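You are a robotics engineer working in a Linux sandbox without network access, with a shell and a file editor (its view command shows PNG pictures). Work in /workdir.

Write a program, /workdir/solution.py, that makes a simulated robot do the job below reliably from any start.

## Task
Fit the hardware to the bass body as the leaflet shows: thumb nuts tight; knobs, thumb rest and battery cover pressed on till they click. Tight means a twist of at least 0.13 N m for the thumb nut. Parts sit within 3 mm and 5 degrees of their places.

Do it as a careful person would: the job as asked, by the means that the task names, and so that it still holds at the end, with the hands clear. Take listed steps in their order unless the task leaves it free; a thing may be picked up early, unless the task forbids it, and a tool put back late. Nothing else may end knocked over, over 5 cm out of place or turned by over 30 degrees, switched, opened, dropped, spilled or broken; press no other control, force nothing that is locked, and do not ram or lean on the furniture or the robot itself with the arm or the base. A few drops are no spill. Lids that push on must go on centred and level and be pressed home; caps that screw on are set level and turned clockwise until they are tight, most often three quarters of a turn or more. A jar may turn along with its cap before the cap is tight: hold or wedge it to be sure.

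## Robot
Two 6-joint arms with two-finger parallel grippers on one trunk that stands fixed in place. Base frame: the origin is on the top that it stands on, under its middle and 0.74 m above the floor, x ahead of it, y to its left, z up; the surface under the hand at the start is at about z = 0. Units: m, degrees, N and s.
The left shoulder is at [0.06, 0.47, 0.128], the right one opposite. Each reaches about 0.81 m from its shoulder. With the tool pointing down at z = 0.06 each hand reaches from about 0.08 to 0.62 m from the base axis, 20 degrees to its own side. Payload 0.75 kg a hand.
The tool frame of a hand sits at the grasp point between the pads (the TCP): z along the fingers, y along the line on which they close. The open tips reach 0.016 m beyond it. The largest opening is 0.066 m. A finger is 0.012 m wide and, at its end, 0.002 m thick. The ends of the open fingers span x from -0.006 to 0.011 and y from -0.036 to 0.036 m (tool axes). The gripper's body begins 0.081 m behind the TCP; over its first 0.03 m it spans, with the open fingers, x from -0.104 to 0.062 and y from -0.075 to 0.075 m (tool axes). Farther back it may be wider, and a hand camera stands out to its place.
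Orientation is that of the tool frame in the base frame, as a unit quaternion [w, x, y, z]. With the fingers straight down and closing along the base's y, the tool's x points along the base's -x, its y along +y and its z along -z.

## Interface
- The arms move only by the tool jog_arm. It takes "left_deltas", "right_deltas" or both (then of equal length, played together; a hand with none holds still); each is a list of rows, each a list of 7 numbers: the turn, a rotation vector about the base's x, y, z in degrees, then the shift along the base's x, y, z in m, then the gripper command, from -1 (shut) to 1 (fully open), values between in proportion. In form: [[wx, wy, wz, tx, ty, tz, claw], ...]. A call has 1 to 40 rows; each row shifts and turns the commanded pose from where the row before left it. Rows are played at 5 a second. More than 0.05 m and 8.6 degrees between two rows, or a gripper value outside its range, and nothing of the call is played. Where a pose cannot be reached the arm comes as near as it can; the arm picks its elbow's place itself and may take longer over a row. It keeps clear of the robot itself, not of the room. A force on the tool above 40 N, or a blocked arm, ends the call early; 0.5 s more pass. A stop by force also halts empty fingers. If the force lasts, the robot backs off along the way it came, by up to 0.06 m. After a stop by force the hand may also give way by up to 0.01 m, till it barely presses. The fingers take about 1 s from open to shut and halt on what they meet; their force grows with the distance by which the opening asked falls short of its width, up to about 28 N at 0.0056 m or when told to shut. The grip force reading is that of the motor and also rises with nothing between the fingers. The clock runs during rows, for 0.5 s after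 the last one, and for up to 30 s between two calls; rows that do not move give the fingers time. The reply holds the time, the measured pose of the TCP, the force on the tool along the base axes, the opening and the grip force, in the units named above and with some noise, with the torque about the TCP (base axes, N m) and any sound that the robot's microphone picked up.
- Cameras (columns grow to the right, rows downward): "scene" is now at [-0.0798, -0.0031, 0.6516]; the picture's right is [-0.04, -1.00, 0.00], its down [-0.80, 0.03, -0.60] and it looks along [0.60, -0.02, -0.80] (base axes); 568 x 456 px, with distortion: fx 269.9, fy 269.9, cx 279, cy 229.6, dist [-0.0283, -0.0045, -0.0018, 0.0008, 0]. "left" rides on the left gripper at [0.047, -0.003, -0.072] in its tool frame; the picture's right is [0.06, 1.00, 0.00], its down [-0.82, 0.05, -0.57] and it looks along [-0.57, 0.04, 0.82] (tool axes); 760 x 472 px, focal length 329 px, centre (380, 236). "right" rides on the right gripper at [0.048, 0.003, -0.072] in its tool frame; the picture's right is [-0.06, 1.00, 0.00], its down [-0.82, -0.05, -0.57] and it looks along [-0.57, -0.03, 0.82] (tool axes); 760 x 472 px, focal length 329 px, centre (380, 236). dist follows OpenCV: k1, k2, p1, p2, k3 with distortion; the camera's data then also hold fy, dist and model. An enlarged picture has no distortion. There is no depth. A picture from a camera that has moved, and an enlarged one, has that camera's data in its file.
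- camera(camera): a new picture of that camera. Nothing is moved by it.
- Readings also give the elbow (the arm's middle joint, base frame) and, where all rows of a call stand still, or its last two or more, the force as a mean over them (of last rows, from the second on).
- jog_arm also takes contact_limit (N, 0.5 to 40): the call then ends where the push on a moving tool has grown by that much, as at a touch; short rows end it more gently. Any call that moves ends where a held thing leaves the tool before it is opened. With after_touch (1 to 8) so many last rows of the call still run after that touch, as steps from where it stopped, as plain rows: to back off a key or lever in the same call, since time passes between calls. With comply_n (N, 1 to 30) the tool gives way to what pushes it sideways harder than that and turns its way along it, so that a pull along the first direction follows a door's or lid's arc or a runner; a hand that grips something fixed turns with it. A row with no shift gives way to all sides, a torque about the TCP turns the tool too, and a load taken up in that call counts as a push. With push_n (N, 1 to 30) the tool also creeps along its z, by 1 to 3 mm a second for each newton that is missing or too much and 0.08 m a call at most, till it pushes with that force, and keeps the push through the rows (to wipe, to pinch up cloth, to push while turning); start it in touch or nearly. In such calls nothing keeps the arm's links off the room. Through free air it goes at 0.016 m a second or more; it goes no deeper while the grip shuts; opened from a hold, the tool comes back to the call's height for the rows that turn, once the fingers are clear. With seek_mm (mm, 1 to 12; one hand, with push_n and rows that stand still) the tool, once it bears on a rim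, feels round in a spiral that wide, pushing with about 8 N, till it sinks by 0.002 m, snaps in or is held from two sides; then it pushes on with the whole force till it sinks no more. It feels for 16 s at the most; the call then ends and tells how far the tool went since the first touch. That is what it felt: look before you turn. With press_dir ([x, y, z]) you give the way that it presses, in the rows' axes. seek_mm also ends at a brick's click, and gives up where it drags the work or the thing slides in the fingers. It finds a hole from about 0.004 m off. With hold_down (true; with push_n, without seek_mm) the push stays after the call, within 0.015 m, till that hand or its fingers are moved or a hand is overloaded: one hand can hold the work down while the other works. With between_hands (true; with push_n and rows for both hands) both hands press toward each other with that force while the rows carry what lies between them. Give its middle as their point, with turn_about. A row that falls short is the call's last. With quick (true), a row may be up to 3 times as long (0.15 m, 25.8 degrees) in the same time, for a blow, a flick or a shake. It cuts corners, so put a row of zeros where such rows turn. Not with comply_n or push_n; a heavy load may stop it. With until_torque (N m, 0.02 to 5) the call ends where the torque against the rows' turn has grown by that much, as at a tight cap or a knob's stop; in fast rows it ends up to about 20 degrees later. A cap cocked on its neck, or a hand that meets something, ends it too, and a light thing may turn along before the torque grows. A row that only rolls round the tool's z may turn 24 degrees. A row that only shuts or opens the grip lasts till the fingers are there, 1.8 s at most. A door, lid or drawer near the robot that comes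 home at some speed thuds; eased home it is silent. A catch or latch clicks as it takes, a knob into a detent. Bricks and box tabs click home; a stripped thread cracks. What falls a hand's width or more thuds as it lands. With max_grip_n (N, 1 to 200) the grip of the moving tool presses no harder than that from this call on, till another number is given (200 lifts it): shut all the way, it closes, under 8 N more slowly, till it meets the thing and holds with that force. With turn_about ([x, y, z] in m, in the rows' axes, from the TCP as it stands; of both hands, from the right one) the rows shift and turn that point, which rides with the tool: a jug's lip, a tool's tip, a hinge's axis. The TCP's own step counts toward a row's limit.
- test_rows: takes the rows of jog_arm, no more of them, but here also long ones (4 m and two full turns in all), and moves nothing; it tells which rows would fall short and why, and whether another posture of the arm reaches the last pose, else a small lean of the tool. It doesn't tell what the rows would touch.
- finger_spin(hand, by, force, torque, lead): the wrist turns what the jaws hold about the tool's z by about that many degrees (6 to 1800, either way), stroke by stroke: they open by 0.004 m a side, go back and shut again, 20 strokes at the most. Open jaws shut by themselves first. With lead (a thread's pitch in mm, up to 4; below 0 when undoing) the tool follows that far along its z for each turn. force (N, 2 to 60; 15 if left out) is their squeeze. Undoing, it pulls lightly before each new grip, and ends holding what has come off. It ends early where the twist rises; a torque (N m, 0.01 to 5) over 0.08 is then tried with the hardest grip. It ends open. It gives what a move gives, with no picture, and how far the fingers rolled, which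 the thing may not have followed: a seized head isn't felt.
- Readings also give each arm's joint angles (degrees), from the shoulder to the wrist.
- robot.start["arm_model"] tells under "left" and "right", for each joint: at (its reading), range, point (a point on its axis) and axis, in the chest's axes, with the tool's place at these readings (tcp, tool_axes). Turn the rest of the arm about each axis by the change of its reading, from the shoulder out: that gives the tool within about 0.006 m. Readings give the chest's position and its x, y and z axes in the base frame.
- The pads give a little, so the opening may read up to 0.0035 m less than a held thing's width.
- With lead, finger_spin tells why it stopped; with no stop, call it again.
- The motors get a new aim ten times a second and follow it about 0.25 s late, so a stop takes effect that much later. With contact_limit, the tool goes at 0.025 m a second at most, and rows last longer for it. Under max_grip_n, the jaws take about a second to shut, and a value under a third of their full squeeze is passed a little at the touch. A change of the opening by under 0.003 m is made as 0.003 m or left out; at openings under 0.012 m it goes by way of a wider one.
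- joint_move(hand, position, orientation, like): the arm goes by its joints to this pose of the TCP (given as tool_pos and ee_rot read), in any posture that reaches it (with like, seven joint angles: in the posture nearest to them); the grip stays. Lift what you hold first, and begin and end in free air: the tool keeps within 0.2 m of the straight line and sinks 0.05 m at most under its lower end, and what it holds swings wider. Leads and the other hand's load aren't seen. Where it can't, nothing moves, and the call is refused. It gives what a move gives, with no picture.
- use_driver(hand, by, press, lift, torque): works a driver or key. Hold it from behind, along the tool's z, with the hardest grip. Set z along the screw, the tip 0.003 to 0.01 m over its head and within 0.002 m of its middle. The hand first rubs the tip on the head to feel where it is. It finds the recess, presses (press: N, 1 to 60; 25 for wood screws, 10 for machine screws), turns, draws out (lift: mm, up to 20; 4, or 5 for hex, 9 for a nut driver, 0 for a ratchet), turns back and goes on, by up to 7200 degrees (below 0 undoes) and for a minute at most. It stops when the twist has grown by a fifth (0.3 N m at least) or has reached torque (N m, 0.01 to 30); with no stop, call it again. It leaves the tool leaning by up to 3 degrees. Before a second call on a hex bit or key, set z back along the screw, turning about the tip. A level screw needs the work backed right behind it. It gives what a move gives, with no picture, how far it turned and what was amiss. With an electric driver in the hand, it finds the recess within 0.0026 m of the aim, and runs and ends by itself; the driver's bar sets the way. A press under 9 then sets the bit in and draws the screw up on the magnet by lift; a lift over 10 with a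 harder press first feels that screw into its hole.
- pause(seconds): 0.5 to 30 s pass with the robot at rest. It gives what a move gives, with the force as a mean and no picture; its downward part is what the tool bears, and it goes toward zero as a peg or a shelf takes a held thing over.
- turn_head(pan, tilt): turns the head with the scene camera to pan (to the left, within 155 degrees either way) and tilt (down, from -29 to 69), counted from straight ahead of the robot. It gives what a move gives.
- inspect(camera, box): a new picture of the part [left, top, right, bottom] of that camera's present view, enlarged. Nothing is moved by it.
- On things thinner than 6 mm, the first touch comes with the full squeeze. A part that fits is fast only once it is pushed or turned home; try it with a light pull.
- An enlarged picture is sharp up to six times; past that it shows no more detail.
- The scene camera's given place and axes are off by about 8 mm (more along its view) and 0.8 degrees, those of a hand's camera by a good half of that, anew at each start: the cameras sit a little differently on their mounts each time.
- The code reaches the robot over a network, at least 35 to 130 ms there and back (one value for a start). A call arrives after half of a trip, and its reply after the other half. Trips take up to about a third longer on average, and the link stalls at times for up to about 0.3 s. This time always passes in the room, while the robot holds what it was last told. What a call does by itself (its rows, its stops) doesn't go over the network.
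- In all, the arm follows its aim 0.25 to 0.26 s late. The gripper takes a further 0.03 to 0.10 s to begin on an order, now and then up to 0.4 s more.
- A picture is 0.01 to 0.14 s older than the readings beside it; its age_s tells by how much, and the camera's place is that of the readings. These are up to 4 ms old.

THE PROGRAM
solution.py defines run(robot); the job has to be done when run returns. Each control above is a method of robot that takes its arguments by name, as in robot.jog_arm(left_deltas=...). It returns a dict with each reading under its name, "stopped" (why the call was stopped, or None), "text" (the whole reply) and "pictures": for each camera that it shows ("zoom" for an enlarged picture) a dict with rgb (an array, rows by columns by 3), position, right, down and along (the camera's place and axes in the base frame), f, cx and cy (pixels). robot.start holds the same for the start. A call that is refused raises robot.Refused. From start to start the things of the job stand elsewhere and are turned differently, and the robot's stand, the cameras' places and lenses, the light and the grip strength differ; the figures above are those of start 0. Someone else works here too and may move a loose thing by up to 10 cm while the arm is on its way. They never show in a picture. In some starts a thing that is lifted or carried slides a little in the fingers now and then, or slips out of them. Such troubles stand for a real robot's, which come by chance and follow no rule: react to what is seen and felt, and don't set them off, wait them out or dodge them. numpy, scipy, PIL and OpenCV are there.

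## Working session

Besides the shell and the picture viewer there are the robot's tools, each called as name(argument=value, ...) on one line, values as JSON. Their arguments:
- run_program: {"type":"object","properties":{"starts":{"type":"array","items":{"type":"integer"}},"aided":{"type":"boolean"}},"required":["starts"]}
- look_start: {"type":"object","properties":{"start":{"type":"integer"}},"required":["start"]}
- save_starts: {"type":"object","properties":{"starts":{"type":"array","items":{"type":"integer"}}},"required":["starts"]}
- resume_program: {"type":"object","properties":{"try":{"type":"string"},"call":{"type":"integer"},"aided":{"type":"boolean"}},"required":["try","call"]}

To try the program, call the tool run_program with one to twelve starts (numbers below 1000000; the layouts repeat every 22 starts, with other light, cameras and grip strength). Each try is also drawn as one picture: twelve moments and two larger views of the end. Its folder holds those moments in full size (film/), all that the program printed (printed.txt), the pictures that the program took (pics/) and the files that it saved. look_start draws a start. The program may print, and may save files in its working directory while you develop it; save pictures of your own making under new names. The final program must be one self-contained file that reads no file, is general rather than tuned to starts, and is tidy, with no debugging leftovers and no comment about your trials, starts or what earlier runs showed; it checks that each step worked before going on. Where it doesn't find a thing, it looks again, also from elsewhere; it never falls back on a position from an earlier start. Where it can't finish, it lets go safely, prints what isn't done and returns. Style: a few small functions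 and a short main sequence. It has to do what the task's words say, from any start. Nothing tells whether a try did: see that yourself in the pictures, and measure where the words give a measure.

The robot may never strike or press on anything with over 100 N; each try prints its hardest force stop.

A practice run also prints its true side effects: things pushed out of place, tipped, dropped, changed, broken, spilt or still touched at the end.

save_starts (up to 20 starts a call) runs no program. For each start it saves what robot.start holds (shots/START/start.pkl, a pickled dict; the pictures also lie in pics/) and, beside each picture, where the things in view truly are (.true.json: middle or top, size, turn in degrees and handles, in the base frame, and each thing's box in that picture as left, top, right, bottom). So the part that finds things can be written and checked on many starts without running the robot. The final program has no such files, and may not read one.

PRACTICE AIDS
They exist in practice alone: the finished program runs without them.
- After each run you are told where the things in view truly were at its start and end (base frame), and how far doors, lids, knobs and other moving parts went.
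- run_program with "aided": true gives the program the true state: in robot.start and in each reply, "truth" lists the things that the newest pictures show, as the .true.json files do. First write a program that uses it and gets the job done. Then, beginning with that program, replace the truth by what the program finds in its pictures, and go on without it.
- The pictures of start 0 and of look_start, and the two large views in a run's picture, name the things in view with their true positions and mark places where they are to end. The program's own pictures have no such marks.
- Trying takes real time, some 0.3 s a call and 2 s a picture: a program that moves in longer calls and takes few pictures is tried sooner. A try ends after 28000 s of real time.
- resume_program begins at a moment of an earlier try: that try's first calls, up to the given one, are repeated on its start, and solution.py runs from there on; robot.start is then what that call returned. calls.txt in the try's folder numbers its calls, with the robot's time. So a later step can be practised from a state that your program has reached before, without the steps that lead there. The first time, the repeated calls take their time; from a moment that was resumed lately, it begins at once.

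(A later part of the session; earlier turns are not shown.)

View /tmp/a37.png

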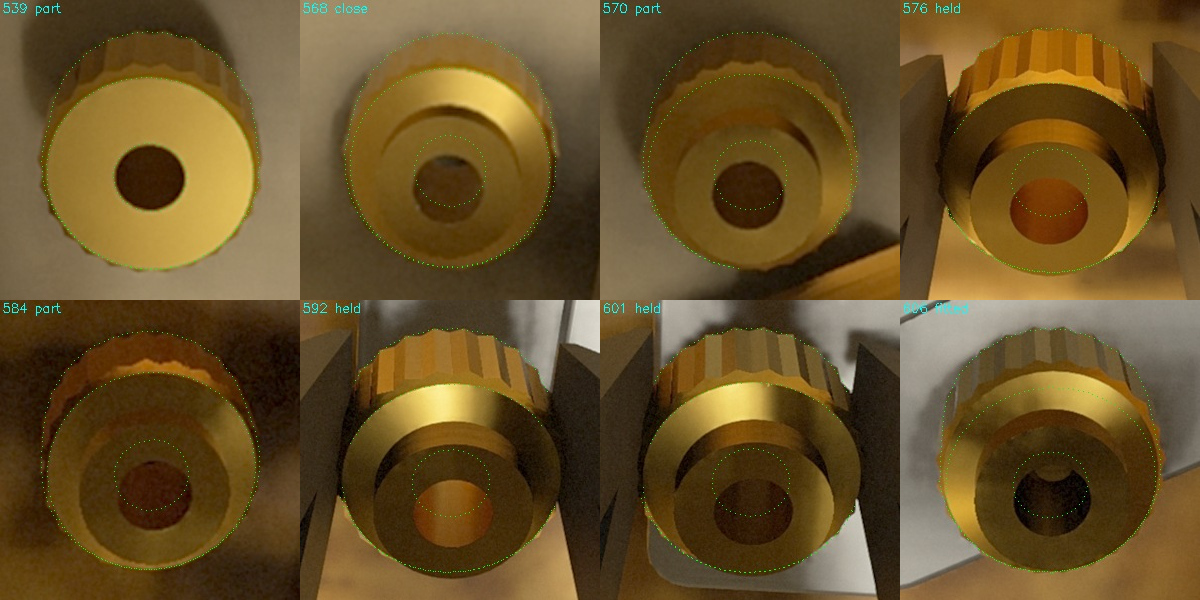

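View /tmp/a.png

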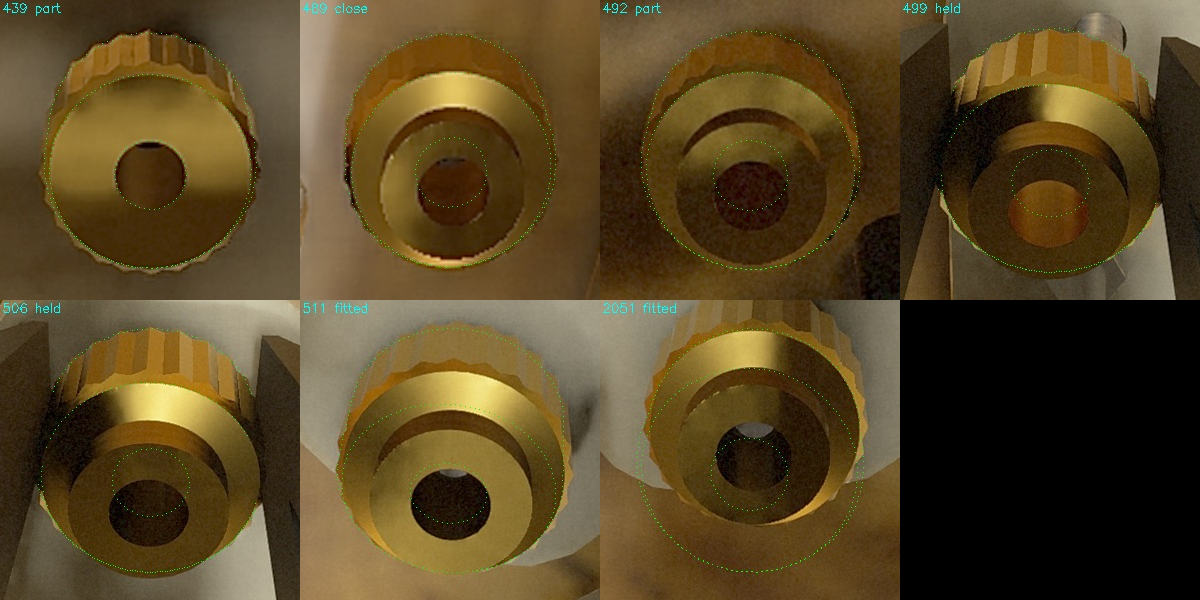

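```bash
cd /workdir; cat src/a_geometry.py src/c_edges.py; cat dev/dv.py dev/texam.py
```

```text
"""Fits the hardware to the bass body in the leaflet's order.

Lengths are in mm and angles in radians unless a name says otherwise. Poses are 4 x 4 matrices.
"""
from contextlib import suppress
from dataclasses import dataclass, field, replace
from itertools import product

import cv2
import numpy as np
from scipy import ndimage, optimize
from scipy.spatial.transform import Rotation

DEG = np.pi / 180
UP = np.array([0.0, 0.0, 1.0])


class Trouble(Exception):
    """A step did not work."""


# ---------------------------------------------------------------- poses

def pose_of(rotation=None, position=(0, 0, 0)):
    pose = np.eye(4)
    if rotation is not None:
        pose[:3, :3] = rotation
    pose[:3, 3] = position
    return pose


def turn(vector):
    return cv2.Rodrigues(np.array(vector, float))[0]


def upright(x=0.0, y=0.0, z=0.0, yaw=0.0):
    return pose_of(turn([0, 0, yaw]), (x, y, z))


def twist(step):
    """The pose that turns by step[:3] and shifts by step[3:]."""
    return pose_of(turn(step[:3]), step[3:])


def inverse(pose):
    return pose_of(pose[:3, :3].T, -pose[:3, :3].T @ pose[:3, 3])


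def carry(pose, points):
    """Points moved by a pose, or by each of several."""
    shift = pose[:3, 3] if pose.ndim == 2 else pose[..., None, :3, 3]
    return np.asarray(points, float) @ np.swapaxes(pose[..., :3, :3], -1, -2) + shift


def gap(goal, pose):
    """The turn and the shift, in the outer frame's axes, that take pose to goal."""
    return np.r_[Rotation.from_matrix(goal[:3, :3] @ pose[:3, :3].T).as_rotvec(), goal[:3, 3] - pose[:3, 3]]


def moved(pose, step):
    """The pose after a turn about its own origin and a shift, both in the outer frame's axes."""
    return pose_of(turn(step[:3]) @ pose[:3, :3], pose[:3, 3] + step[3:])


def raised(pose, height):
    return pose_of(pose[:3, :3], pose[:3, 3] + height * UP)


def yaw_of(pose):
    return np.arctan2(pose[1, 0], pose[0, 0])


def tilt_of(pose):
    return np.arccos(np.clip(pose[..., 2, 2], -1, 1))


def norm(vector):
    return float(np.linalg.norm(vector))


def spread(turn_deg, shift):
    """Standard deviations of a pose; each argument is one number or three."""
    return np.r_[np.broadcast_to(turn_deg, 3) * DEG, np.broadcast_to(shift, 3)]


# ---------------------------------------------------------------- fitting shapes to pictures

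class View:
    """An undistorted picture, its camera's pose, and the pixels that are known to be hidden."""

    def __init__(self, picture, pose):
        self.picture, self.rgb, self.pose = picture, picture["rgb"], pose
        self.f, self.centre = picture["f"], np.array([picture["cx"], picture["cy"]])
        self.smooth = cv2.GaussianBlur(self.rgb.astype(np.float32), (0, 0), 0.8)
        self.hidden = np.zeros(self.rgb.shape[:2], np.uint8)

    def project(self, points):
        local = (points - self.pose[:3, 3]) @ self.pose[:3, :3]
        return local[..., :2] / np.maximum(local[..., 2:], 1.0) * self.f + self.centre

    def cast(self, pixels, z):
        """The points at height z that the pixels show."""
        pixels = np.asarray(pixels, float)
        rays = np.insert((pixels - self.centre) / self.f, 2, 1.0, axis=-1) @ self.pose[:3, :3].T
        return self.pose[:3, 3] + rays * (z - self.pose[2, 3]) / rays[..., 2:]

    def slid(self, pose, rise):
        """The pose, slid along the line of sight till it is so much higher."""
        return moved(pose, np.r_[0, 0, 0, rise * (pose[:3, 3] - self.pose[:3, 3]) / (pose[2, 3] - self.pose[2, 3])])

    def scale(self, point):
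        """Pixels per mm at a point."""
        return self.f / max((point - self.pose[:3, 3]) @ self.pose[:3, 2], 1.0)

    def shows(self, pixels, border=3):
        height, width = self.hidden.shape
        x, y = np.moveaxis(np.rint(pixels).astype(int), -1, 0)
        within = (x >= border) & (x < width - border) & (y >= border) & (y < height - border)
        return within & (self.hidden[np.clip(y, 0, height - 1), np.clip(x, 0, width - 1)] == 0)

    def hide(self, solids, pose, margin=1.0):
        for solid in solids:
            points = carry(pose, solid)
            hull = cv2.convexHull(np.rint(self.project(points)).astype(np.int32))
            cv2.fillConvexPoly(self.hidden, hull, 1)
            cv2.polylines(self.hidden, [hull], True, 1, int(2 * margin * self.scale(points.mean(0))) + 1)

    def sample(self, pixels):
        return cv2.remap(self.smooth, pixels.astype(np.float32), None, cv2.INTER_CUBIC,
                         borderMode=cv2.BORDER_REPLICATE)


def along_loop(points, pixels, spacing):
    """Evenly spaced points of a closed line, and the line's outward normals in the picture."""
    steps = np.roll(pixels, -1, 0) - pixels
    lengths = np.hypot(*steps.T) + 1e-9
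    ends = np.cumsum(lengths)
    count = int(np.clip(ends[-1] / spacing, 6, 400))
    at = (np.arange(count) + 0.5) * ends[-1] / count
    side = np.searchsorted(ends, at)
    share = 1 - (ends[side] - at) / lengths[side]
    sense = np.sign(np.sum(pixels[:, 0] * steps[:, 1] - pixels[:, 1] * steps[:, 0]))
    normals = sense * np.c_[steps[side, 1], -steps[side, 0]] / lengths[side, None]
    return points[side] + share[:, None] * (np.roll(points, -1, 0) - points)[side], normals


def depth_inside(hull, pixels):
    """How far pixels lie inside a convex polygon."""
    sides = np.roll(hull, -1, 0) - hull
    sides /= np.hypot(*sides.T)[:, None] + 1e-9
    offsets = pixels[:, None] - hull
    return (sides[:, 0] * offsets[..., 1] - sides[:, 1] * offsets[..., 0]).min(1)


def outline(view, shape, pose, spacing):
    """Visible edge points in the shape's frame, and their normals in the picture."""
    hulls, curves, eye = [], [], carry(inverse(pose), view.pose[:3, 3])
    for solid in shape.solids if eye[2] > 0 else shape.solids[::-1]:
        pixels = view.project(carry(pose, solid))
        corners = cv2.convexHull(pixels.astype(np.float32), returnPoints=False).ravel()
        hulls.append(pixels[corners])
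        curves.append((solid[corners], pixels[corners], len(hulls)))
    for mark in shape.marks:
        if eye[2] > mark[0, 2] + 0.15 * norm(eye):
            level = sum(solid[:, 2].max() < mark[0, 2] + 0.5 for solid in shape.solids)
            curves.append((mark, view.project(carry(pose, mark)), level))
    if eye[2] < -0.15 * norm(eye):
        curves += [(mark, view.project(carry(pose, mark)), len(hulls)) for mark in shape.under]
    found = []
    for points, pixels, level in curves:
        points, normals = along_loop(points, pixels, spacing)
        pixels = view.project(carry(pose, points))
        inside = np.array([depth_inside(hull, pixels) for hull in hulls]).reshape(len(hulls), len(points))
        keep = (inside[level:] < -0.5).all(0)
        if shape.mouth is not None:
            depth = shape.mouth[2] - points[:, 2:]
            crossing = points + (eye - points) * depth / (eye[2] - points[:, 2:])
            keep &= (depth[:, 0] < -1.5) | (np.abs(crossing[:, :2]) < shape.mouth[:2] - 1).all(1)
        found.append((points[keep], normals[keep]))
    return [np.concatenate(column) for column in zip(*found)]


def contrast(change, level):
    """The strength of a colour change against the local brightness; changes of hue count more."""
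    relative = change / (level + 25)
    grey = relative.mean(-1)
    return np.sqrt(grey ** 2 + 3 * ((relative - grey[..., None]) ** 2).sum(-1))


def edge_peaks(view, pixels, normals, reach):
    """Places and strengths of the edges that cross each normal within reach."""
    steps = np.arange(-reach - 2, reach + 3)
    lines = pixels[:, None] + steps[:, None] * normals[:, None]
    tangents = 1.5 * normals[:, None, ::-1] * [1, -1]
    profile = sum(view.sample(lines + side * tangents) for side in (-1, 0, 1)) / 3
    level = ndimage.uniform_filter1d(profile, 13, axis=1)
    strength = contrast(profile[:, 2:] - profile[:, :-2], level[:, 1:-1])
    slope = np.linalg.norm(profile[:, 2:] - profile[:, :-2], axis=2)
    before, here, after = slope[:, :-2], slope[:, 1:-1], slope[:, 2:]
    peak = (here > before) & (here >= after) & view.shows(lines[:, 2:-2])
    places = steps[2:-2] + peak * (after - before) / (2 * np.maximum(2 * here - before - after, 1e-6))
    return places, strength[:, 1:-1] * peak


def pixel_rates(view, points, normals, origin):
    """Motion of points along their normals per unit turn about the origin and per unit shift."""
    local = (points - view.pose[:3, 3]) @ view.pose[:3, :3]
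    rates = np.c_[normals, -(normals * local[:, :2]).sum(1) / local[:, 2]] * view.f / local[:, 2:]
    rates = rates @ view.pose[:3, :3].T
    return np.c_[np.cross(points - origin, rates), rates]


@dataclass
class Fit:
    pose: np.ndarray
    support: float = 0.0  # share of the outline in view that lies on edges
    strength: float = 0.0  # mean contrast along it
    seen: float = 0.0  # share of the outline that is in view
    length: float = 0.0  # length of the outline in view
    all_round: float = 0.0  # the support in the direction in which it is weakest

    @property
    def quality(self):
        return self.support + self.strength

    @property
    def evidence(self):
        return (0.6 * self.support + 0.4 * self.all_round - 0.4) * self.length


def refine(view, shape, pose, doubt, reach, axes=None, start=None):
    """Fits a pose to the edges within reach (mm); doubt is how far it may leave the given one along axes."""
    to_world = np.kron(np.eye(2), np.eye(3) if axes is None else axes) * doubt
    prior, pose = pose, pose if start is None else start
    scale = view.scale(pose[:3, 3])
    spacing = np.clip(scale, 2.5, 6)
    for width in np.geomspace(max(reach * scale, 2), 2, 4):
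        points, normals = outline(view, shape, pose, spacing)
        points = carry(pose, points)
        shown = view.shows(view.project(points))
        if shown.sum() < 8:
            return Fit(pose)
        points, normals = points[shown], normals[shown]
        places, strengths = edge_peaks(view, view.project(points), normals, int(1.5 * width) + 1)
        rates = pixel_rates(view, points, normals, pose[:3, 3]) @ to_world
        known = np.linalg.solve(to_world, gap(pose, prior))
        step, rows = np.zeros(6), np.arange(len(points))
        for blur in np.linspace(0.7, 0.35, 4) * width:
            misses = places - (rates @ step)[:, None]
            best = np.argmax(strengths * np.exp(-0.5 * (misses / blur) ** 2), 1)
            firm = strengths[rows, best] ** 2 / (strengths[rows, best] ** 2 + 0.05 ** 2)
            weights = 0.3 * firm / (1 + (misses[rows, best] / blur) ** 2) ** 2
            step = np.linalg.solve(rates.T * weights @ rates + np.eye(6),
                                   rates.T @ (weights * places[rows, best]) - known)
        pose = moved(pose, to_world @ step)
    close = np.exp(-0.5 * (misses[rows, best] / max(0.8, 0.25 * scale)) ** 2)
    facing = (normals @ circle(2, 0)[:, :2].T) ** 4
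    return Fit(pose, np.mean(close * firm), np.mean(close * np.minimum(strengths[rows, best], 0.6)), shown.mean(),
               len(points) * spacing / scale, np.min(close * firm @ facing / (facing.sum(0) + 1)))


def edge_maps(view, pixel, half, shrink):
    """Edge evidence in eight directions around a pixel, in a picture shrunk by a whole factor."""
    size = 2 * int(half / shrink) + 1
    grid = np.stack(np.meshgrid(*2 * [(np.arange(size * shrink) - (size * shrink - 1) / 2)]), -1) + pixel
    patch = cv2.resize(view.sample(grid), (size, size), interpolation=cv2.INTER_AREA)
    level = cv2.blur(patch, (5, 5))
    dx, dy = cv2.Sobel(patch, -1, 1, 0) / 4, cv2.Sobel(patch, -1, 0, 1) / 4
    angles = np.arange(8) * np.pi / 8
    strength = np.array([contrast(dx * np.cos(a) + dy * np.sin(a), level) for a in angles])
    total = strength.max(0)
    ridge = total / (cv2.dilate(total, np.ones((3, 3))) + 1e-6)
    evidence = (strength / (total + 1e-6)) ** 6 * ridge ** 2 * total ** 2 / (total ** 2 + 0.07 ** 2)
    shown = view.shows(grid[shrink // 2::shrink, shrink // 2::shrink])
    return np.where(shown, evidence, 0.15).astype(np.float32)


def search(view, shape, poses, radius, step=1.0, count=3):
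    """The best few of the given poses when each is slid about within radius on its level."""
    centre = poses[0][:3, 3]
    scale = view.scale(centre)
    shrink = max(1, round(step * scale))
    extent = max(np.linalg.norm(points, axis=1).max() for points in shape.solids + shape.marks)
    middle = view.project(centre)
    maps = edge_maps(view, middle, min(1.5 * scale * (radius + extent), 500), shrink)
    size = maps.shape[1]
    ticks = np.arange(-int(radius / step), int(radius / step) + 1) * step
    shifts = np.array([(x, y, 0) for x in ticks for y in ticks if np.hypot(x, y) <= radius], np.float32)
    results = []
    for pose in poses:
        points, normals = outline(view, shape, pose, max(2.5, scale * extent / 12))
        pixels = view.project(shifts[:, None] + carry(pose, points))
        cells = np.clip(np.rint((pixels - middle) / shrink).astype(int) + size // 2, 0, size - 1)
        bins = np.rint(np.arctan2(normals[:, 1], normals[:, 0]) * 8 / np.pi).astype(int) % 8
        scores = maps[bins, cells[..., 1], cells[..., 0]].mean(1)
        for _ in range(min(count, 6 if len(poses) < 200 else 1)):
            best = scores.argmax()
            results.append((scores[best], moved(pose, np.r_[0, 0, 0, shifts[best]])))
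            scores[np.linalg.norm(shifts - shifts[best], axis=1) < 2.5 * step] = 0
    results.sort(key=lambda result: -result[0])
    return [pose for _, pose in results[:count]]
import sys; sys.path.insert(0,'/workdir/dev')
import build; S=build.load()
globals().update({k:v for k,v in S.__dict__.items() if not k.startswith('__')})
import pickle,glob,json,time,os
import data as D
from sheet import sheet
np.set_printoptions(precision=2,suppress=True,linewidth=160)
def mm(C): C=C.copy(); C[:3,3]*=1000; return C
def campose(p): return mm(D.cam_pose(p))
def toolpose(r,h): return mm(D.read_pose(r,h))
def sh(d): return f"{np.round(np.degrees(d[:3]),2)} {np.round(d[3:],2)}"
def overlay(view,items,size=300,gamma=0.6,half=None,centre=None,spacing=5):
    """crop around first item with outline dots"""
    shape,pose=items[0][:2]
    u=view.project(carry(pose,np.vstack(shape.solids+shape.marks)))
    u=np.clip(u,-10,np.array(view.rgb.shape[1::-1])+10)
    c=(u.max(0)+u.min(0))/2 if centre is None else centre; half=half or (u.max(0)-u.min(0)).max()*0.6+4; k=size/(2*half)
    M=np.array([[k,0,size/2-k*c[0]],[0,k,size/2-k*c[1]]])
    im=cv2.warpAffine(view.rgb,M,(size,size),flags=cv2.INTER_CUBIC); im=(255*(im/255.)**gamma).astype(np.uint8)
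    for j,it in enumerate(items):
        P,n=outline(view,it[0],it[1],max(spacing/k,1)); u=view.project(carry(it[1],P)); ok=view.shows(u)
        for p in (u@M[:,:2].T+M[:,2])[ok]:
            x,y=np.rint(p).astype(int)
            if 0<=x<size and 0<=y<size: im[y,x]=it[2] if len(it)>2 else (0,255,0)
    return im
def label(im,t): im=np.ascontiguousarray(im); cv2.putText(im,t,(2,12),0,0.42,(0,255,255),1); return im
def fit_params(make,theta,obs,doubt,rounds=4,reach=1.0,sig=None,verbose=True):
    """obs: list of [view,pose,extra]; make(theta dict, extra)->Shape; joint LS on params and poses"""
    names=list(theta); t=np.array([theta[k] for k in names],float); t0=t.copy(); sig=np.array([(sig or {}).get(k,3.0) for k in names])
    priors=[o[1].copy() for o in obs]
    for it in range(rounds):
        H=np.diag(1/sig**2); g=-(t-t0)/sig**2; sup=[]
        for o,pr in zip(obs,priors):
            view=o[0]; shp=make(dict(zip(names,t)),o[2]); F=refine(view,shp,pr,doubt,reach,start=o[1]); o[1]=F.pose; sup.append(F.support)
            sc=view.scale(o[1][:3,3]); P,n=outline(view,shp,o[1],3); Pw=carry(o[1],P); u=view.project(Pw); ok=view.shows(u); Pw,u,n=Pw[ok],u[ok],n[ok]
            w=max(2,reach*sc*(1-it/rounds)); pl,st=edge_peaks(view,u,n,int(1.5*w)+1); b=np.argmax(st*np.exp(-.5*(pl/w)**2),1); r=np.arange(len(u)); d=pl[r,b]; s=st[r,b]
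            wt=0.3*s*s/(s*s+.05**2)/(1+(d/w*1.5)**2)**2
            Jp=pixel_rates(view,Pw,n,o[1][:3,3])*doubt; Jt=[]
            from scipy.spatial import cKDTree
            for k in range(len(t)):
                t2=t.copy(); t2[k]+=0.05; P2,n2=outline(view,make(dict(zip(names,t2)),o[2]),o[1],0.7); u2=view.project(carry(o[1],P2))
                if k==0: P1,n1=outline(view,shp,o[1],0.7); u1=view.project(carry(o[1],P1)); j1=cKDTree(np.c_[u1,n1*3]).query(np.c_[u,n*3])[1]; base=((u1[j1]-u)*n1[j1]).sum(1)
                j=cKDTree(np.c_[u2,n2*3]).query(np.c_[u,n*3])[1]; Jt.append(np.clip((((u2[j]-u)*n2[j]).sum(1)-base)/0.05,-2.5*sc,2.5*sc))
            Jt=np.array(Jt).T; A=Jp.T*wt@Jp+np.eye(6); B=Jt.T*wt@Jp; kn=gap(o[1],pr)/doubt
            H+=Jt.T*wt@Jt-B@np.linalg.solve(A,B.T); g+=Jt.T@(wt*d)-B@np.linalg.solve(A,Jp.T@(wt*d)-kn)
        t=t+np.linalg.solve(H,g)
    sd=np.sqrt(np.diag(np.linalg.inv(H)))
    if verbose: print(' '.join(f'{k}={v:.2f}({s:.2f})' for k,v,s in zip(names,t,sd)),'| sup',np.round(sup,2))
    return dict(zip(names,t))
NAMES={'preamp module':'preamp','block battery':'battery','dome knob':'knob'}
def truths(tr): return [(NAMES.get(t['name'],t['name']),upright(t['centre'][0]*1000,t['centre'][1]*1000,t['foot_top_z'][0]*1000,t['yaw']*DEG)) for t in tr if t['name']!='bass body']
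def load_view(f):
    png,pic,pose,hid,extra=pickle.load(open(f,'rb')); v=View(dict(pic,rgb=cv2.imdecode(png,1)),pose); v.hidden=cv2.imdecode(hid,0); return v,extra
# re-fit saved close views: texam.py RUN ck kind calls...
from dv import *
run,ck,name=sys.argv[1:4]
b,_=pickle.load(open(f'/workdir/runs/{run}/ck_{ck}.pkl','rb')); K={k.name:k for k in KINDS}
for p in b.parts: p.kind=K[p.kind.name]
kind=K[name]; ims=[]
calls=sys.argv[4:] or [f.split('view_')[1][:4] for f in sorted(glob.glob(f'/workdir/runs/{run}/view_*_close.pkl')) if pickle.load(open(f,'rb'))[4][0]==[name]]
for n in calls:
    f=glob.glob(f'/workdir/runs/{run}/view_{int(n):04d}_*')[0]; v,ex=load_view(f); old=ex[1][0]; mid=carry(old,kind.middle)
    b.parts=[p for p in b.parts if not(p.kind is kind and (norm(p.pose[:2,3]-mid[:2])<30 or len(kind.places)==1))]; rel=b.relief()
    if 'close' in f: v.hidden[:]=0; a=b.arms[1]; tool=v.pose@inverse(a.eye); v.hide(fingers(66)+knuckles(66),tool,0.4); uncluttered(b,v)
    fit=find_close_up(v,kind,np.r_[mid[:2],float(os.environ.get("LEV",40*(carry(old,kind.points)[:,2].min()>20)))]); h=hovering(rel,kind,fit.pose)
    ok=not(fit.support<0.6 or fit.all_round<0.42 or fit.seen<0.45 or abs(h)>10)
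    if ok or len(calls)<13:
        ims.append(label(overlay(v,[(kind.shape,fit.pose)],size=260),f'{n} {ok}')); print(n,ok,np.round([fit.support,fit.all_round,fit.seen,fit.evidence,tilt_of(fit.pose)/DEG,h],2),np.round(carry(fit.pose,kind.middle)),[round(likelihood(refine(v,kind.shape,about_middle(kind,fit.pose,np.pi*a),spread(1,4),3.5))) for a in np.eye(3)])
sheet(ims,cols=6)
```

```bash
cd /workdir; python3 dev/rep.py 028_start34 028_start41 028_start27 028_start35 028_start39 028_start33 028_start36 028_start40| cut -c1-1300
```

```text
028_start34 3293s | 0@45 bayL0~ bayR0 o P0 | 1@113 prpL0 P0 | 2@156 pipL0 | 3@184 <184:pickup no hand can take pickup> ex <194:pickup no hand can take pickup> ex <218:pickup no hand can take pickup> ex <227:pickup no hand can take pickup> ex <236:pickup no hand can take pickup> ex <245:pickup no hand can take pickup> ex <254:pickup no hand can take pickup> ex <298:pickup no hand can take pickup> ex <340:pickup no hand can take pickup> ex <380:pickup no hand can take pickup> ex !self ex !self ex pipR56^ <698:pickup lies otherwise than was thought> pipR45^ <705:pickup lies otherwise than was thought> pipR56^ <718:pickup fingers missed pickup> ex !self ex pipR56^ <875:pickup lies otherwise than was thought> pipR56^ <882:pickup lies otherwise than was thought> pipR56^ <889:pickup lies otherwise than was thought> pipR56^ <905:pickup fingers missed pickup> ex pipR56^ <945:pickup lies otherwise than was thought> pipR56^ <952:pickup lies otherwise than was thought> pipR56^ <959:pickup lies otherwise than was thought> pipR56^ <965:pickup no clear way for arm> !reach pipR56^ <971:pickup no clear way for arm> !reach pipR56^ <977:pickup no clear way for arm> !reach pipR56^ <985:pickup lies otherwise than was thought>
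028_start41 1787s | 0@45 bayL0 P0 | 1@88 prpL0~ prpR0 P0 | 2@144 pipL0 | 3@173 pipL0~ pipR0 | 4@214 coeR0 | 5@237 breR8~ breR0 | 6@277 thtR0 TT7 | 7@358 thtR0 TT12 | 8@444 thtR0 TT15 <664:thumb nut thumb nut does not get tight> TT4 | 9@687 thtR0 <715:thumb nut held thing left tool> <724:thumb nut no hand gets there> <733:thumb nut no hand gets there> <742:thumb nut no hand gets there> <751:thumb nut no hand gets there> <761:thumb nut no hand gets there> <770:thumb nut no hand gets there> <779:thumb nut no hand gets there> <788:thumb nut no hand gets there> <798:thumb nut no hand gets there> <808:thumb nut no hand gets there> <817:thumb nut no hand gets there> <825:thumb nut no hand gets there> <834:thumb nut no hand gets there> <842:thumb nut no hand gets there> <851:thumb nut no hand gets there> <859:thumb nut no hand gets there> <867:thumb nut no hand gets there> <876:thumb nut no hand gets there> <885:thumb nut no hand gets there> <894:thumb nut no hand gets there> <903:thumb nut no hand gets there> <912:thumb nut no hand gets there> <920:thumb nut no hand gets there>
028_start27 2478s | 0@45 bayL0~ bayR0 P0 | 1@92 prpL0~ prpR0 P0 | 2@143 pipL0 | 3@169 pipL0~ pipR0 | 4@203 coeR0 | 5@226 breR0 | 6@249 thtR0 TT15 | 7@337 thtR0 TT3 | 8@404 thtR0 TT16 | 9@504 thtR0 TT6 | 10@606 saeR0 | 11@628 saeR0 | 12@653 saeR24~ <660:saddle held thing left tool> ex saeR34^ <751:saddle lies otherwise than was thought> <756:saddle no hand can take saddle> ex !self ex !self ex !self ex
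028_start35 3019s | 0@45 bayL8~ <57:battery DROP> <57:battery test> ex bayL11^ <82:attery lies otherwise than was thought> bayL0~ bayR4 P0 | 1@138 prpL0 <141:preamp preamp is not where it was> ex prpL0 <171:preamp DROP> <171:preamp test> ex prpL0 P0 | 2@214 pipL0 | 3@233 pipL0 | 4@253 coeR0 | 5@271 breR0 <281:bridge plate DROP> <281:bridge plate test> ex breR0 | 6@315 thtR0 <323:thumb nut DROP> <323:thumb nut test> ex thtR0^ ex thtR34^ ex thtR0 TT21 | 7@461 thtR0 <469:thumb nut DROP> <469:thumb nut test> ex thtR34^ ex thtR0 TT13 | 8@583 thtR0 <592:thumb nut DROP> <592:thumb nut test> ex thtR0^ ex thtR45^ ex thtR0 TT10 | 9@720 thtR24~ thtR0 TT9 | 10@811 saeR0 <820:saddle DROP> <820:saddle test> ex saeR0 | 11@854 saeR0 | 12@883 saeR0 <892:saddle DROP> <892:saddle test> ex saeR0 | 13@923 saeR0 <933:saddle DROP> <933:saddle test> ex saeR34^ <945:saddle lies otherwise than was thought> saeR45^ ex saeR0 | 14@1000 knbL0 P1 | 15@1034 knbL0 <1043:knob DROP> <1043:knob test> ex <1228:knob no hand can take knob> ex
028_start39 882s | 0@45 bayL0~ <55:battery DROP> <55:battery test> ex bayR4 o P0 | 1@105 prpL0~ <114:preamp DROP> <114:preamp test> ex
028_start33 2708s | 0@45 bayL16~ <54:battery DROP> <54:battery test> ex bayL16 P0 | 1@103 prpL0~ <112:preamp DROP> <112:preamp test> ex prpL0^ ex prpL34^ ex prpL34^ ex prpL45^ ex prpL34^ ex prpL45^ ex prpL34^ ex prpL45^ ex prpL34^ ex prpL45^ ex prpL34^ <325:preamp hand does not get there> prpL34^ ex prpL0~ prpR0 P0 | 2@403 pipL0 <415:pickup DROP> <415:pickup test> ex pipL0 | 3@450 pipL0 <460:pickup DROP> <460:pickup test> ex pipL0 | 4@494 coeR0 | 5@518 breR16 <528:bridge plate DROP> <528:bridge plate test> ex breR16 <558:bridge plate no clear way for arm> ex breR32 <580:bridge plate no clear way for arm> ex breR0~ <599:bridge plate no clear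 way for arm> ex breR4~ <617:bridge plate no clear way for arm> ex breR16~ <633:bridge plate hand does not get there> breR24~ <645:bridge plate no clear way for arm> ex breR32 <664:bridge plate no clear way for arm> ex breR4~ <686:bridge plate no clear way for arm> ex breR4~ <706:bridge plate no clear way for arm> ex breR16~ <728:bridge plate no clear way for arm> ex breR8~ <747:bridge plate no clear way for arm> ex breR0~ <767:bridge plate no clear way for arm> ex breR24~ <785:bridge plate no clear way for arm> ex !self
028_start36 2153s | 0@45 bayL0 !reach P0 | 1@86 prpL0 P0 | 2@125 pipL0 | 3@155 pipL0 | 4@182 coeR0 <193:control plate held thing left tool> ex coeR0 | 5@243 breR0 | 6@272 thtR0~ thtL0 TT6 | 7@372 thtR0 o TT15 | 8@518 thtR0 TT8 | 9@678 thtR24~ thtR0 TT4 | 10@784 saeR0 | 11@813 saeR0 | 12@840 saeR0 | 13@867 saeR0 | 14@895 knbL0 P1 | 15@936 knbL0 P1 | 16@977 knbL0 P1 | 17@1013 thtL4 P0 P1 | 18@1064 barL16~ barR0 P1
028_start40 2110s | 0@45 bayL0~ bayR0 P0 | 1@95 prpL0~ prpR0 P0 | 2@149 pipL0 | 3@174 pipL0~ pipR0 <200:pickup held thing left tool> ex pipR0 | 4@233 coeR0 | 5@255 breR0 | 6@279 thtR0 TT5 | 7@357 thtR0 TT5 | 8@435 thtR0 TT6 | 9@517 thtR0 TT8 | 10@616 saeR0 | 11@639 saeR8~ <650:saddle held thing left tool> ex saeR0 | 12@681 saeR0 | 13@712 saeR0 o | 14@748 knbL8 P1 | 15@787 knbL32~ knbR0 P1 | 16@846 knbL0~ knbR0 P1 | 17@902 thtL16 P0 P1 | 18@956 barL0~ barR0 P1
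```

```bash
cd /workdir; cat src/h_plan.py
```

```text
# ---------------------------------------------------------------- planning

def lattice(*ranges, pitch):
    """Points that fill a box, its faces included."""
    return np.array(list(product(*[np.linspace(low, high, int(np.ceil((high - low) / pitch)) + 1)
                                   for low, high in ranges])))


RAIL_POINTS = lattice((-30, 30), (-76, 76), (-125, -80), pitch=30)
HAND_POINTS = np.vstack([RAIL_POINTS,
                         lattice((-104, -45), (-23, 23), (-150, -80), pitch=30),
                         lattice((38, 62), (-12, 12), (-90, -60), pitch=30),
                         lattice((-30, 30), (-30, 30), (-230, -150), pitch=60)])
OPEN_MIDDLE = np.array([330, 0])  # where the arms have the most room
SEEN_POINTS = lattice((-4, 44), (-120, 120), (35, 35), pitch=12)
LINK_POINTS = (np.array([(1, 0, 0), (-1, 0, 0), (0, 1, 0), (0, -1, 0), (0, 0, -1)])
               * np.array([60, 50, 35, 35, 35])[:, None, None])


def finger_points(opening):
    return np.vstack([wedge[:4] + share * (wedge[[6, 4, 7, 5]] - wedge[:4])
                      for wedge in fingers(opening) for share in (0, 0.1, 0.2, 0.35, 0.6)] + knuckles(opening))


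def bulk_points(kind):
    return lattice(*zip(kind.low, kind.high), pitch=8)


def link_points(arm, joints):
    bend, elbow, wrist = forward(arm.shoulder, joints)[1]
    links = np.stack([bend, elbow, wrist, (2 * elbow + wrist) / 3, (elbow + 2 * wrist) / 3], -2)
    return (links[..., None, :] + LINK_POINTS).reshape(links.shape[:-2] + (25, 3))


class Relief:
    """All that the arms must keep clear of: a map of heights, and the tall things that stand around it."""
    CORNER, CELL, SHAPE = np.array([-400.0, -900.0]), 1.5, (1200, 900)

    def __init__(self, table, leaflet, body, parts):
        self.table, self.leaflet, self.height = table, leaflet, np.zeros(self.SHAPE, np.float32)
        self.lay(loop(2000, 400, 0, 0, 0, table[1] + 195), 2)
        rim = carry(body, np.insert(BODY_RIM, 2, -1, axis=1))
        for side in zip(rim, np.roll(rim, 1, 0)):
            self.add(np.array(side), 3)
        self.lay(rim, BODY_TOP)
        for patch in BODY_SLOPES:
            self.lay(carry(body, patch), BODY_TOP - 1, lower=True)
        for mouth, depth in POCKETS:
            self.lay(carry(body, mouth), BODY_TOP - depth, lower=True)
        for stud in STUDS:
            self.add(carry(body, stud), 1)
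        for solid in ROBOT_FEET:
            self.add(solid, 5)
        for part in parts:
            for solid in part.kind.shape.solids:
                self.add(carry(part.pose, solid), 3 if part.place is None else 0.3)

    def lay(self, points, height, lower=False):
        mask = np.zeros(self.SHAPE, np.uint8)
        paint(mask, points, self.CORNER, self.CELL, 1)
        self.height[(mask > 0) & ((self.height > height) | (not lower))] = height

    def add(self, solid, margin):
        plan = solid[:, None, :2] + margin * circle(2, 0)[:, :2]
        hull = cv2.convexHull(plan.reshape(-1, 2).astype(np.float32))[:, 0]
        low = np.clip(np.floor((hull.min(0) - self.CORNER) / self.CELL).astype(int), 0, None)
        high = np.ceil((hull.max(0) - self.CORNER) / self.CELL).astype(int) + 1
        window = self.height[low[1]:high[1], low[0]:high[0]]
        mask = np.zeros(window.shape, np.uint8)
        if mask.size:
            paint(mask, hull, self.CORNER + low * self.CELL, self.CELL, 1)
            np.maximum(window, mask * np.float32(solid[:, 2].max()), out=window)

    def under(self, points):
        cells = np.rint((points[..., :2] - self.CORNER) / self.CELL).astype(int)
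        return self.height[np.clip(cells[..., 1], 0, self.SHAPE[0] - 1), np.clip(cells[..., 0], 0, self.SHAPE[1] - 1)]

    def above(self, points):
        """The least height of some points over the map."""
        return (points[..., 2] - self.under(points)).min(-1)

    def room(self, points):
        """How near some points may still come to the robot's mast, the walls and the leaflet."""
        x, y, z = np.moveaxis(points, -1, 0)
        back, side, _ = np.moveaxis(carry(inverse(self.leaflet), points), -1, 0)
        mast = np.hypot(np.maximum(x - 20, 0), np.maximum(np.abs(y) - 20, 0)) - 27
        leaflet = np.maximum.reduce([z / 2 - 0.87 * back, np.abs(side) - 212, z - 262]) - 10
        return np.minimum.reduce([mast, leaflet, y - self.table[0] - 15, self.table[2] - x - 15]).min(-1)

    def clear_by(self, points):
        """The lesser of height and room; room has a margin in it already, so it counts double."""
        return np.minimum(self.above(points), 2 * self.room(points))

    def clearance(self, arm, joints, load):
        """How clear of everything the arm's links, its hand, and the points of a load are."""
        tool = forward(arm.shoulder, joints)[0]
        hand = carry(tool, HAND_POINTS)
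        rail = hand[..., :len(RAIL_POINTS), :]
        off_shoulder = (np.linalg.norm(rail[..., :2] - arm.shoulder[:2], axis=-1)
                        - np.interp(rail[..., 2], (130, 230, 270), (111, 80, 0)))
        points = np.concatenate([hand - 6 * UP, link_points(arm, joints), carry(tool, load)], -2)
        return np.minimum(off_shoulder.min(-1), self.clear_by(points))

    def cramp(self, arm, tools):
        """A cost for tool poses that leave the arm little room to come and go."""
        links = self.room(link_points(arm, arm.solve(backed_off(tools, 45))))
        room = np.minimum(links + 15, self.room(carry(tools, HAND_POINTS)))
        return np.where(links > 2, np.maximum(40 - room, 0) / 30, np.inf)

    def lack_of_grain(self, tools):
        """A cost for tool poses from which the hand's camera sees little of the body's bare top."""
        patches = carry(tools, SEEN_POINTS)[..., None, :] + lattice((-9, 9), (-9, 9), (0, 0), pitch=18)
        return 15 * np.maximum(0.1 - (self.under(patches) == BODY_TOP).all(-1).mean(-1), 0)


@dataclass(eq=False)
class Grasp:
    tool: np.ndarray  # in the part's frame
    width: float
    opening: float  # of the fingers on their way to the part and from it
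    cost: float = 0.0


@dataclass
class Leg:
    """One carrying of a part by one arm, either to its place or to a spot from which it is taken again."""
    cost: float
    arm: Arm
    grasp: Grasp
    start: np.ndarray
    goal: np.ndarray
    purpose: str  # "fit", "relay" or "turn"


def tool_at(tips, yaw, lean, centre=TIPS):
    """The pose of a tool that points down, leans about its closing axis and has its tips at a point."""
    return upright(*tips, yaw) @ twist(np.r_[0, lean, 0, 0, 0, 0]) @ FINGERS_DOWN @ pose_of(None, -centre)


def grasps_across(kind, yaw, width, tips, spare, most=40):
    """Grasps from above that close along one line and lean in various ways."""
    centre = TIPS * [kind.fixing != "screw", 1, 1]
    return [Grasp(tool_at((0, 0, tips), yaw + flip, lean * DEG, centre), width, min(width + spare, FULL_OPENING))
            for flip in ((0, np.pi) if kind.ways == 1 else (0,))
            for lean in (0, 4, -4, 8, -8, 16, -16, 24, -24, 32, -32, 40, -40) if abs(lean) <= most]


def fitting_grasps(kind, spare):
    """Grasps from above, with which the part can be fitted."""
    sides = [(0, kind.size[1]), (np.pi / 2, kind.size[0])][:2 if kind.ways else 1]
    return sum((grasps_across(kind, yaw, width, kind.tips, spare) for yaw, width in sides if width < WIDEST_GRASP), [])


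def carrying_grasps(kind, spare):
    """Grasps from above; a long part may also be taken nearer to an end, or lengthwise by its handle."""
    grasps, length = fitting_grasps(kind, spare), kind.size * (kind.size > WIDEST_GRASP)
    grasps += [replace(grasp, tool=pose_of(None, share * length) @ grasp.tool, cost=norm(share * length) / 30)
               for grasp in grasps for share in (0.18, -0.18, 0.36, -0.36) if length.any()]
    if kind.handle:
        grasps += [replace(grasp, cost=2.5) for grasp in grasps_across(kind, *kind.handle, min(spare, 10), most=24)]
    return grasps


def turning_grasps(kind, spare):
    """Grasps on the part's middle from all around."""
    frames = [turn([0, 0, np.pi / 2]), np.eye(3), turn([np.pi / 2, 0, 0])]
    return [Grasp(pose_of(frame, kind.middle) @ tool_at((0, 0, 0), flip, lean) @ upright(z=2), width,
                  min(width + spare, FULL_OPENING))
            for frame, width in zip(frames, kind.size) if width < WIDEST_GRASP
            for flip in (0, np.pi) for lean in np.arange(0, 360, 11.25) * DEG]


def tipping(kind, grasp, rest):
    """A small turn about the closing axis that spares the hand a steep lean; let go, the part falls back to rest."""
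    up, pivot = rest[2, :3], pose_of(grasp.tool[:3, :3], kind.middle)
    toppling = np.arctan2(np.abs(np.cross(up, grasp.tool[:3, 1])) @ kind.size, np.abs(up) @ kind.size)
    tips = np.array([pivot @ twist(np.r_[0, angle, 0, 0, 0, 0]) @ inverse(pivot)
                     for angle in np.array([0, 1, -1, 2, -2]) * 11.25 * DEG if abs(angle) <= 0.57 * toppling])
    return tips[np.maximum(lean_of(rest @ tips @ grasp.tool), 35 * DEG).argmin()]


def backed_off(tool, distance):
    return tool @ upright(z=-distance)


def lean_of(tools):
    return np.pi - tilt_of(tools)


def strain(arm, tools, rise):
    """How awkward it is to work at these tool poses and so many mm above them; infinite if out of reach."""
    joints = arm.solve(np.stack([tools, upright(z=rise) @ tools]))
    cost = np.maximum(42 - joints[1, ..., 2] / DEG, 0) / 15 + np.maximum(np.abs(joints[0, ..., 5]) / DEG - 90, 0) / 150
    for mishap in arm.mishaps:
        alike = np.sum(tools[..., :3, :3] * mishap[:3, :3], (-1, -2)) > 1 + 2 * np.cos(25 * DEG)
        cost += 1.5 * (alike & (np.linalg.norm(tools[..., :3, 3] - mishap[:3, 3], axis=-1) < 60))
    return np.where((arm.room_to_move(joints).min(0) > 0) & (lean_of(tools) < 62 * DEG), cost, np.inf), joints[0]


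def rate_grasps(relief, arm, kind, poses, grasps, fitting=False):
    """The cost of each grasp on a part that stands at each pose, and the symmetric pose that gives it."""
    poses = np.array(poses)[:, None] @ kind.turns
    costs = np.full((len(poses), len(grasps), len(kind.turns)), np.inf)
    for index, grasp in enumerate(grasps):
        tools = poses @ grasp.tool
        cost, joints = strain(arm, tools, kind.travel + 5 if fitting else 12)
        load = np.vstack([finger_points(grasp.width + 6 if fitting else grasp.opening), finger_points(grasp.width + 2)])
        possible = np.isfinite(cost)
        possible[possible] = relief.clearance(arm, joints[possible], load) > 0.7 - kind.sink * fitting
        cost += lean_of(tools) / DEG / (25 if not fitting else 2 if kind.fixing == "screw" else 7)
        cost += max(grasp.width - 42, 0) / 8 + grasp.cost + (relief.lack_of_grain(tools) if fitting else 0)
        costs[:, index][possible] = cost[possible] + relief.cramp(arm, tools[possible])
    return costs.min(2), poses[np.arange(len(poses))[:, None], costs.argmin(2)]


def free_spots(relief, kind, rest, centre, pitch):
    """Poses around a point in which the part can rest free on the table or on the body, and what each costs."""
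    grid = lattice(*[(middle - 190, middle + 190) for middle in centre[:2]], pitch=pitch)
    ways = kind.ways if abs(rest[2, 2]) > 0.5 else 1
    yaws = np.arange(0, 360 / ways, pitch) * DEG if ways else [0]
    spots = np.array([upright(x, y, 0, yaw) for yaw in yaws for x, y in grid])
    spots[:, 2, 3] = relief.under(spots[:, :3, 3])
    spots = spots[np.isin(spots[:, 2, 3], (0, BODY_TOP))]
    half = np.abs(rest[:2, :3]) @ kind.size / 2 + (8 if pitch < 20 else 20)
    around = carry(spots, lattice(*zip(-half, half), (0, 0), pitch=5))
    borne = (relief.under(around) == spots[:, 2, 3, None]).mean(1)
    spots = spots[(relief.clear_by(around) >= 0) & (borne >= (1 if kind.size.max() < WIDEST_GRASP else 0.7))]
    return spots @ rest, np.linalg.norm(spots[:, :2, 3] - centre[:2], axis=1) / 1000 + spots[:, 2, 3] / 100


def cheapest(costs, count):
    return [index for index in np.argsort(costs)[:count] if np.isfinite(costs[index])]


class Planner:
    """Chooses the arm and the grasp for one part's next move."""
    RELAY_COST = 1.5

    def __init__(self, relief, arms, part):
        self.relief, self.arms, self.part, self.kind = relief, arms, part, part.kind

    def rate(self, arm, poses, grasps, fitting=False):
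        return rate_grasps(self.relief, arm, self.kind, poses, grasps, fitting)

    def rate_taking(self, arm, grasps):
        """Costs and poses for taking the part where it lies."""
        return [rated[0] for rated in self.rate(arm, [self.part.pose], grasps)]

    def laying(self, arm, grasps, spots, spot_costs, tipped=False):
        """The best leg that takes the part with one of the grasps and sets it on one of the spots."""
        costs, starts = self.rate_taking(arm, grasps)
        spots, spot_costs = spots[np.isfinite(spot_costs)], spot_costs[np.isfinite(spot_costs)]
        if not len(spots):
            return []
        leans = lean_of(spots[0] @ np.array([grasp.tool for grasp in grasps]))
        legs = []
        for index in cheapest(np.where(leans < 85 * DEG, costs + leans ** 2, np.inf), 8):
            grasp = grasps[index]
            tip = tipping(self.kind, grasp, spots[0]) if tipped else np.eye(4)
            laying, goals = self.rate(arm, spots, [replace(grasp, tool=tip @ grasp.tool)])
            laying = laying[:, 0] + costs[index] + spot_costs
            goal = goals[laying.argmin(), 0]
            lift = carry(goal, self.kind.points)[:, 2].min() - carry(goal @ tip, self.kind.points)[:, 2].min()
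            legs.append(Leg(laying.min(), arm, grasp, starts[index], raised(goal @ tip, lift), "turn" if tipped else "relay"))
        return legs

    def toward(self, seat, spare):
        """Legs that bring an upright part to its seat, or to a spot from which it gets there better."""
        grasps, legs = fitting_grasps(self.kind, spare), []
        taking = {arm: self.rate_taking(arm, grasps) for arm in self.arms}
        fitting = {arm: [rated[0] for rated in self.rate(arm, [seat], grasps, True)] for arm in self.arms}
        for arm in self.arms:
            legs += [Leg(*entry, "fit") for entry in zip(taking[arm][0] + fitting[arm][0], [arm] * len(grasps), grasps,
                                                         taking[arm][1], fitting[arm][1])]
        least = sum(min(costs.min() for costs, _ in rated.values()) for rated in (taking, fitting))
        if min(leg.cost for leg in legs) >= least + self.RELAY_COST:
            spots, spot_costs = free_spots(self.relief, self.kind, np.eye(4), (300, 0), 15)
            onward = np.full(len(spots), np.inf)
            for arm in self.arms:
                for index in cheapest(fitting[arm][0], 5):
                    onward = np.minimum(onward, self.rate(arm, spots, [grasps[index]])[0][:, 0] + fitting[arm][0][index])
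            for arm in self.arms:
                legs += self.laying(arm, carrying_grasps(self.kind, spare), spots, spot_costs + onward + self.RELAY_COST)
        return legs

    def turning(self, rest, onto, spare):
        """Legs that set a fallen part down in a resting pose, where it can be turned onto the next one."""
        grasps = turning_grasps(self.kind, spare)
        centre = np.clip(self.part.pose[:2, 3], (220, -380), (380, 380))
        spots, costs = free_spots(self.relief, self.kind, rest, centre, 30)
        onward = [grasp for grasp in grasps
                  if lean_of(rest @ grasp.tool) < 36 * DEG and lean_of(onto @ grasp.tool) < 58 * DEG]
        onward = sorted(onward, key=lambda grasp: lean_of(rest @ grasp.tool))[:8]
        costs += np.min([self.rate(arm, spots, onward)[0].min(1, initial=np.inf) for arm in self.arms], 0)
        return sum((self.laying(arm, grasps, spots, costs, True) for arm in self.arms), [])

    def choices(self, seat):
        if tilt_of(self.part.pose) < 10 * DEG:
            yield from (self.toward(seat, spare) for spare in (14, 7))
        standing, on_side = self.kind.rests[0], self.kind.on_side
        as_it_lies = self.kind.resting(squared(self.kind, self.part.pose)[:3, :3])
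        for rest, onto in ((standing, standing), (on_side, standing), (as_it_lies, on_side)):
            yield from (self.turning(rest, onto, spare) for spare in (14, 7))

    def next_leg(self, seat):
        """The best leg, or None if no hand can take the part."""
        for legs in self.choices(seat):
            leg = min(legs, key=lambda leg: leg.cost, default=None)
            if leg and np.isfinite(leg.cost):
                return leg
        return None


def overhead(arm, tool, rise, pull):
    """Joint angles for a pose above the given one, drawn toward an easy reach by pull mm or as far as needed."""
    inward = np.r_[arm.shoulder[:2] - tool[:2, 3], 0]
    pulls = np.arange(np.clip(norm(inward) - 300, -pull, pull), 300, 10)
    joints = arm.solve(np.array([moved(tool, np.r_[0, 0, 0, rise * UP + way * inward / norm(inward)]) for way in pulls]))
    return joints[np.argmax(joints[:, 2] > 28 * DEG)]


def within_reach(arm, tool):
    return forward(arm.shoulder, overhead(arm, tool, 0, 0))[0]


def joint_path(arm, stations):
    """Joint angles, one per row, that lead through the stations."""
    path = []
    for before, after in zip(stations, stations[1:]):
        way = norm(gap(forward(arm.shoulder, after)[0], forward(arm.shoulder, before)[0])[3:])
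        rows = int(max(way / 28, np.abs(after - before).max() / (7 * DEG))) + 1
        path += [before + share * (after - before) for share in np.linspace(0, 1, rows + 1)[1:]]


def stations(arm, tool, load):
    """Joint angles through which to leave a tool pose or to come to it, and what each costs."""
    low, inward = carry(tool, load)[:, 2].min(), np.r_[OPEN_MIDDLE - tool[:2, 3], 0]
    found = [(0, arm.solve(tool))]
    for height, (pull, shift) in product((45, 62, 88, 130, 200), ((0, 0), (50, 0), (0, 50), (130, 0), (0, 130))):
        aside = moved(tool, np.r_[0, 0, 0, inward * min(shift / (norm(inward) + 1), 1)])
        if height > low or (height == 45 and pull + shift):
            rise = max(height - low, 0)
            found.append((rise + 0.4 * (pull + shift), overhead(arm, aside, rise, pull)))
    return found


def plan_route(relief, arm, goal, load):
    """The lowest path to a tool pose on which arm and load keep well clear of everything, or None."""
    first, last, ends = arm.joints, arm.solve(goal), np.array([arm.tool[:3, 3], goal[:3, 3]])

    def shortfall(start, end):
        knots = np.vstack([start, joint_path(arm, [start, end])])
        dense = np.vstack([knots[:-1] + share * np.diff(knots, axis=0) for share in (0.25, 0.5, 0.75, 1)])
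        from_ends = np.linalg.norm(forward(arm.shoulder, dense)[0][:, None, :3, 3] - ends, axis=2).min(1)
        return max((np.minimum(0.5 * from_ends - 3, 16) - relief.clearance(arm, dense, load)).max(), 0)

    leaving = [(shortfall(first, joints), cost, joints) for cost, joints in stations(arm, arm.tool, load)]
    coming = [(shortfall(joints, last), cost, joints) for cost, joints in stations(arm, goal, load)]
    routes = sorted(((10 * max(one[0], other[0]) + (one[1] + other[1]) / 10, one, other)
                     for one, other in product(leaving, coming)), key=lambda route: route[0])
    best, least = None, np.inf
    for cost, one, other in routes:
        if cost >= least:
            break
        short = max(one[0], other[0], shortfall(one[2], other[2]))
        if short < 12 and 10 * short + (one[1] + other[1]) / 10 < least:
            best, least = [first, one[2], other[2], last], 10 * short + (one[1] + other[1]) / 10
    return best and joint_path(arm, best)
```

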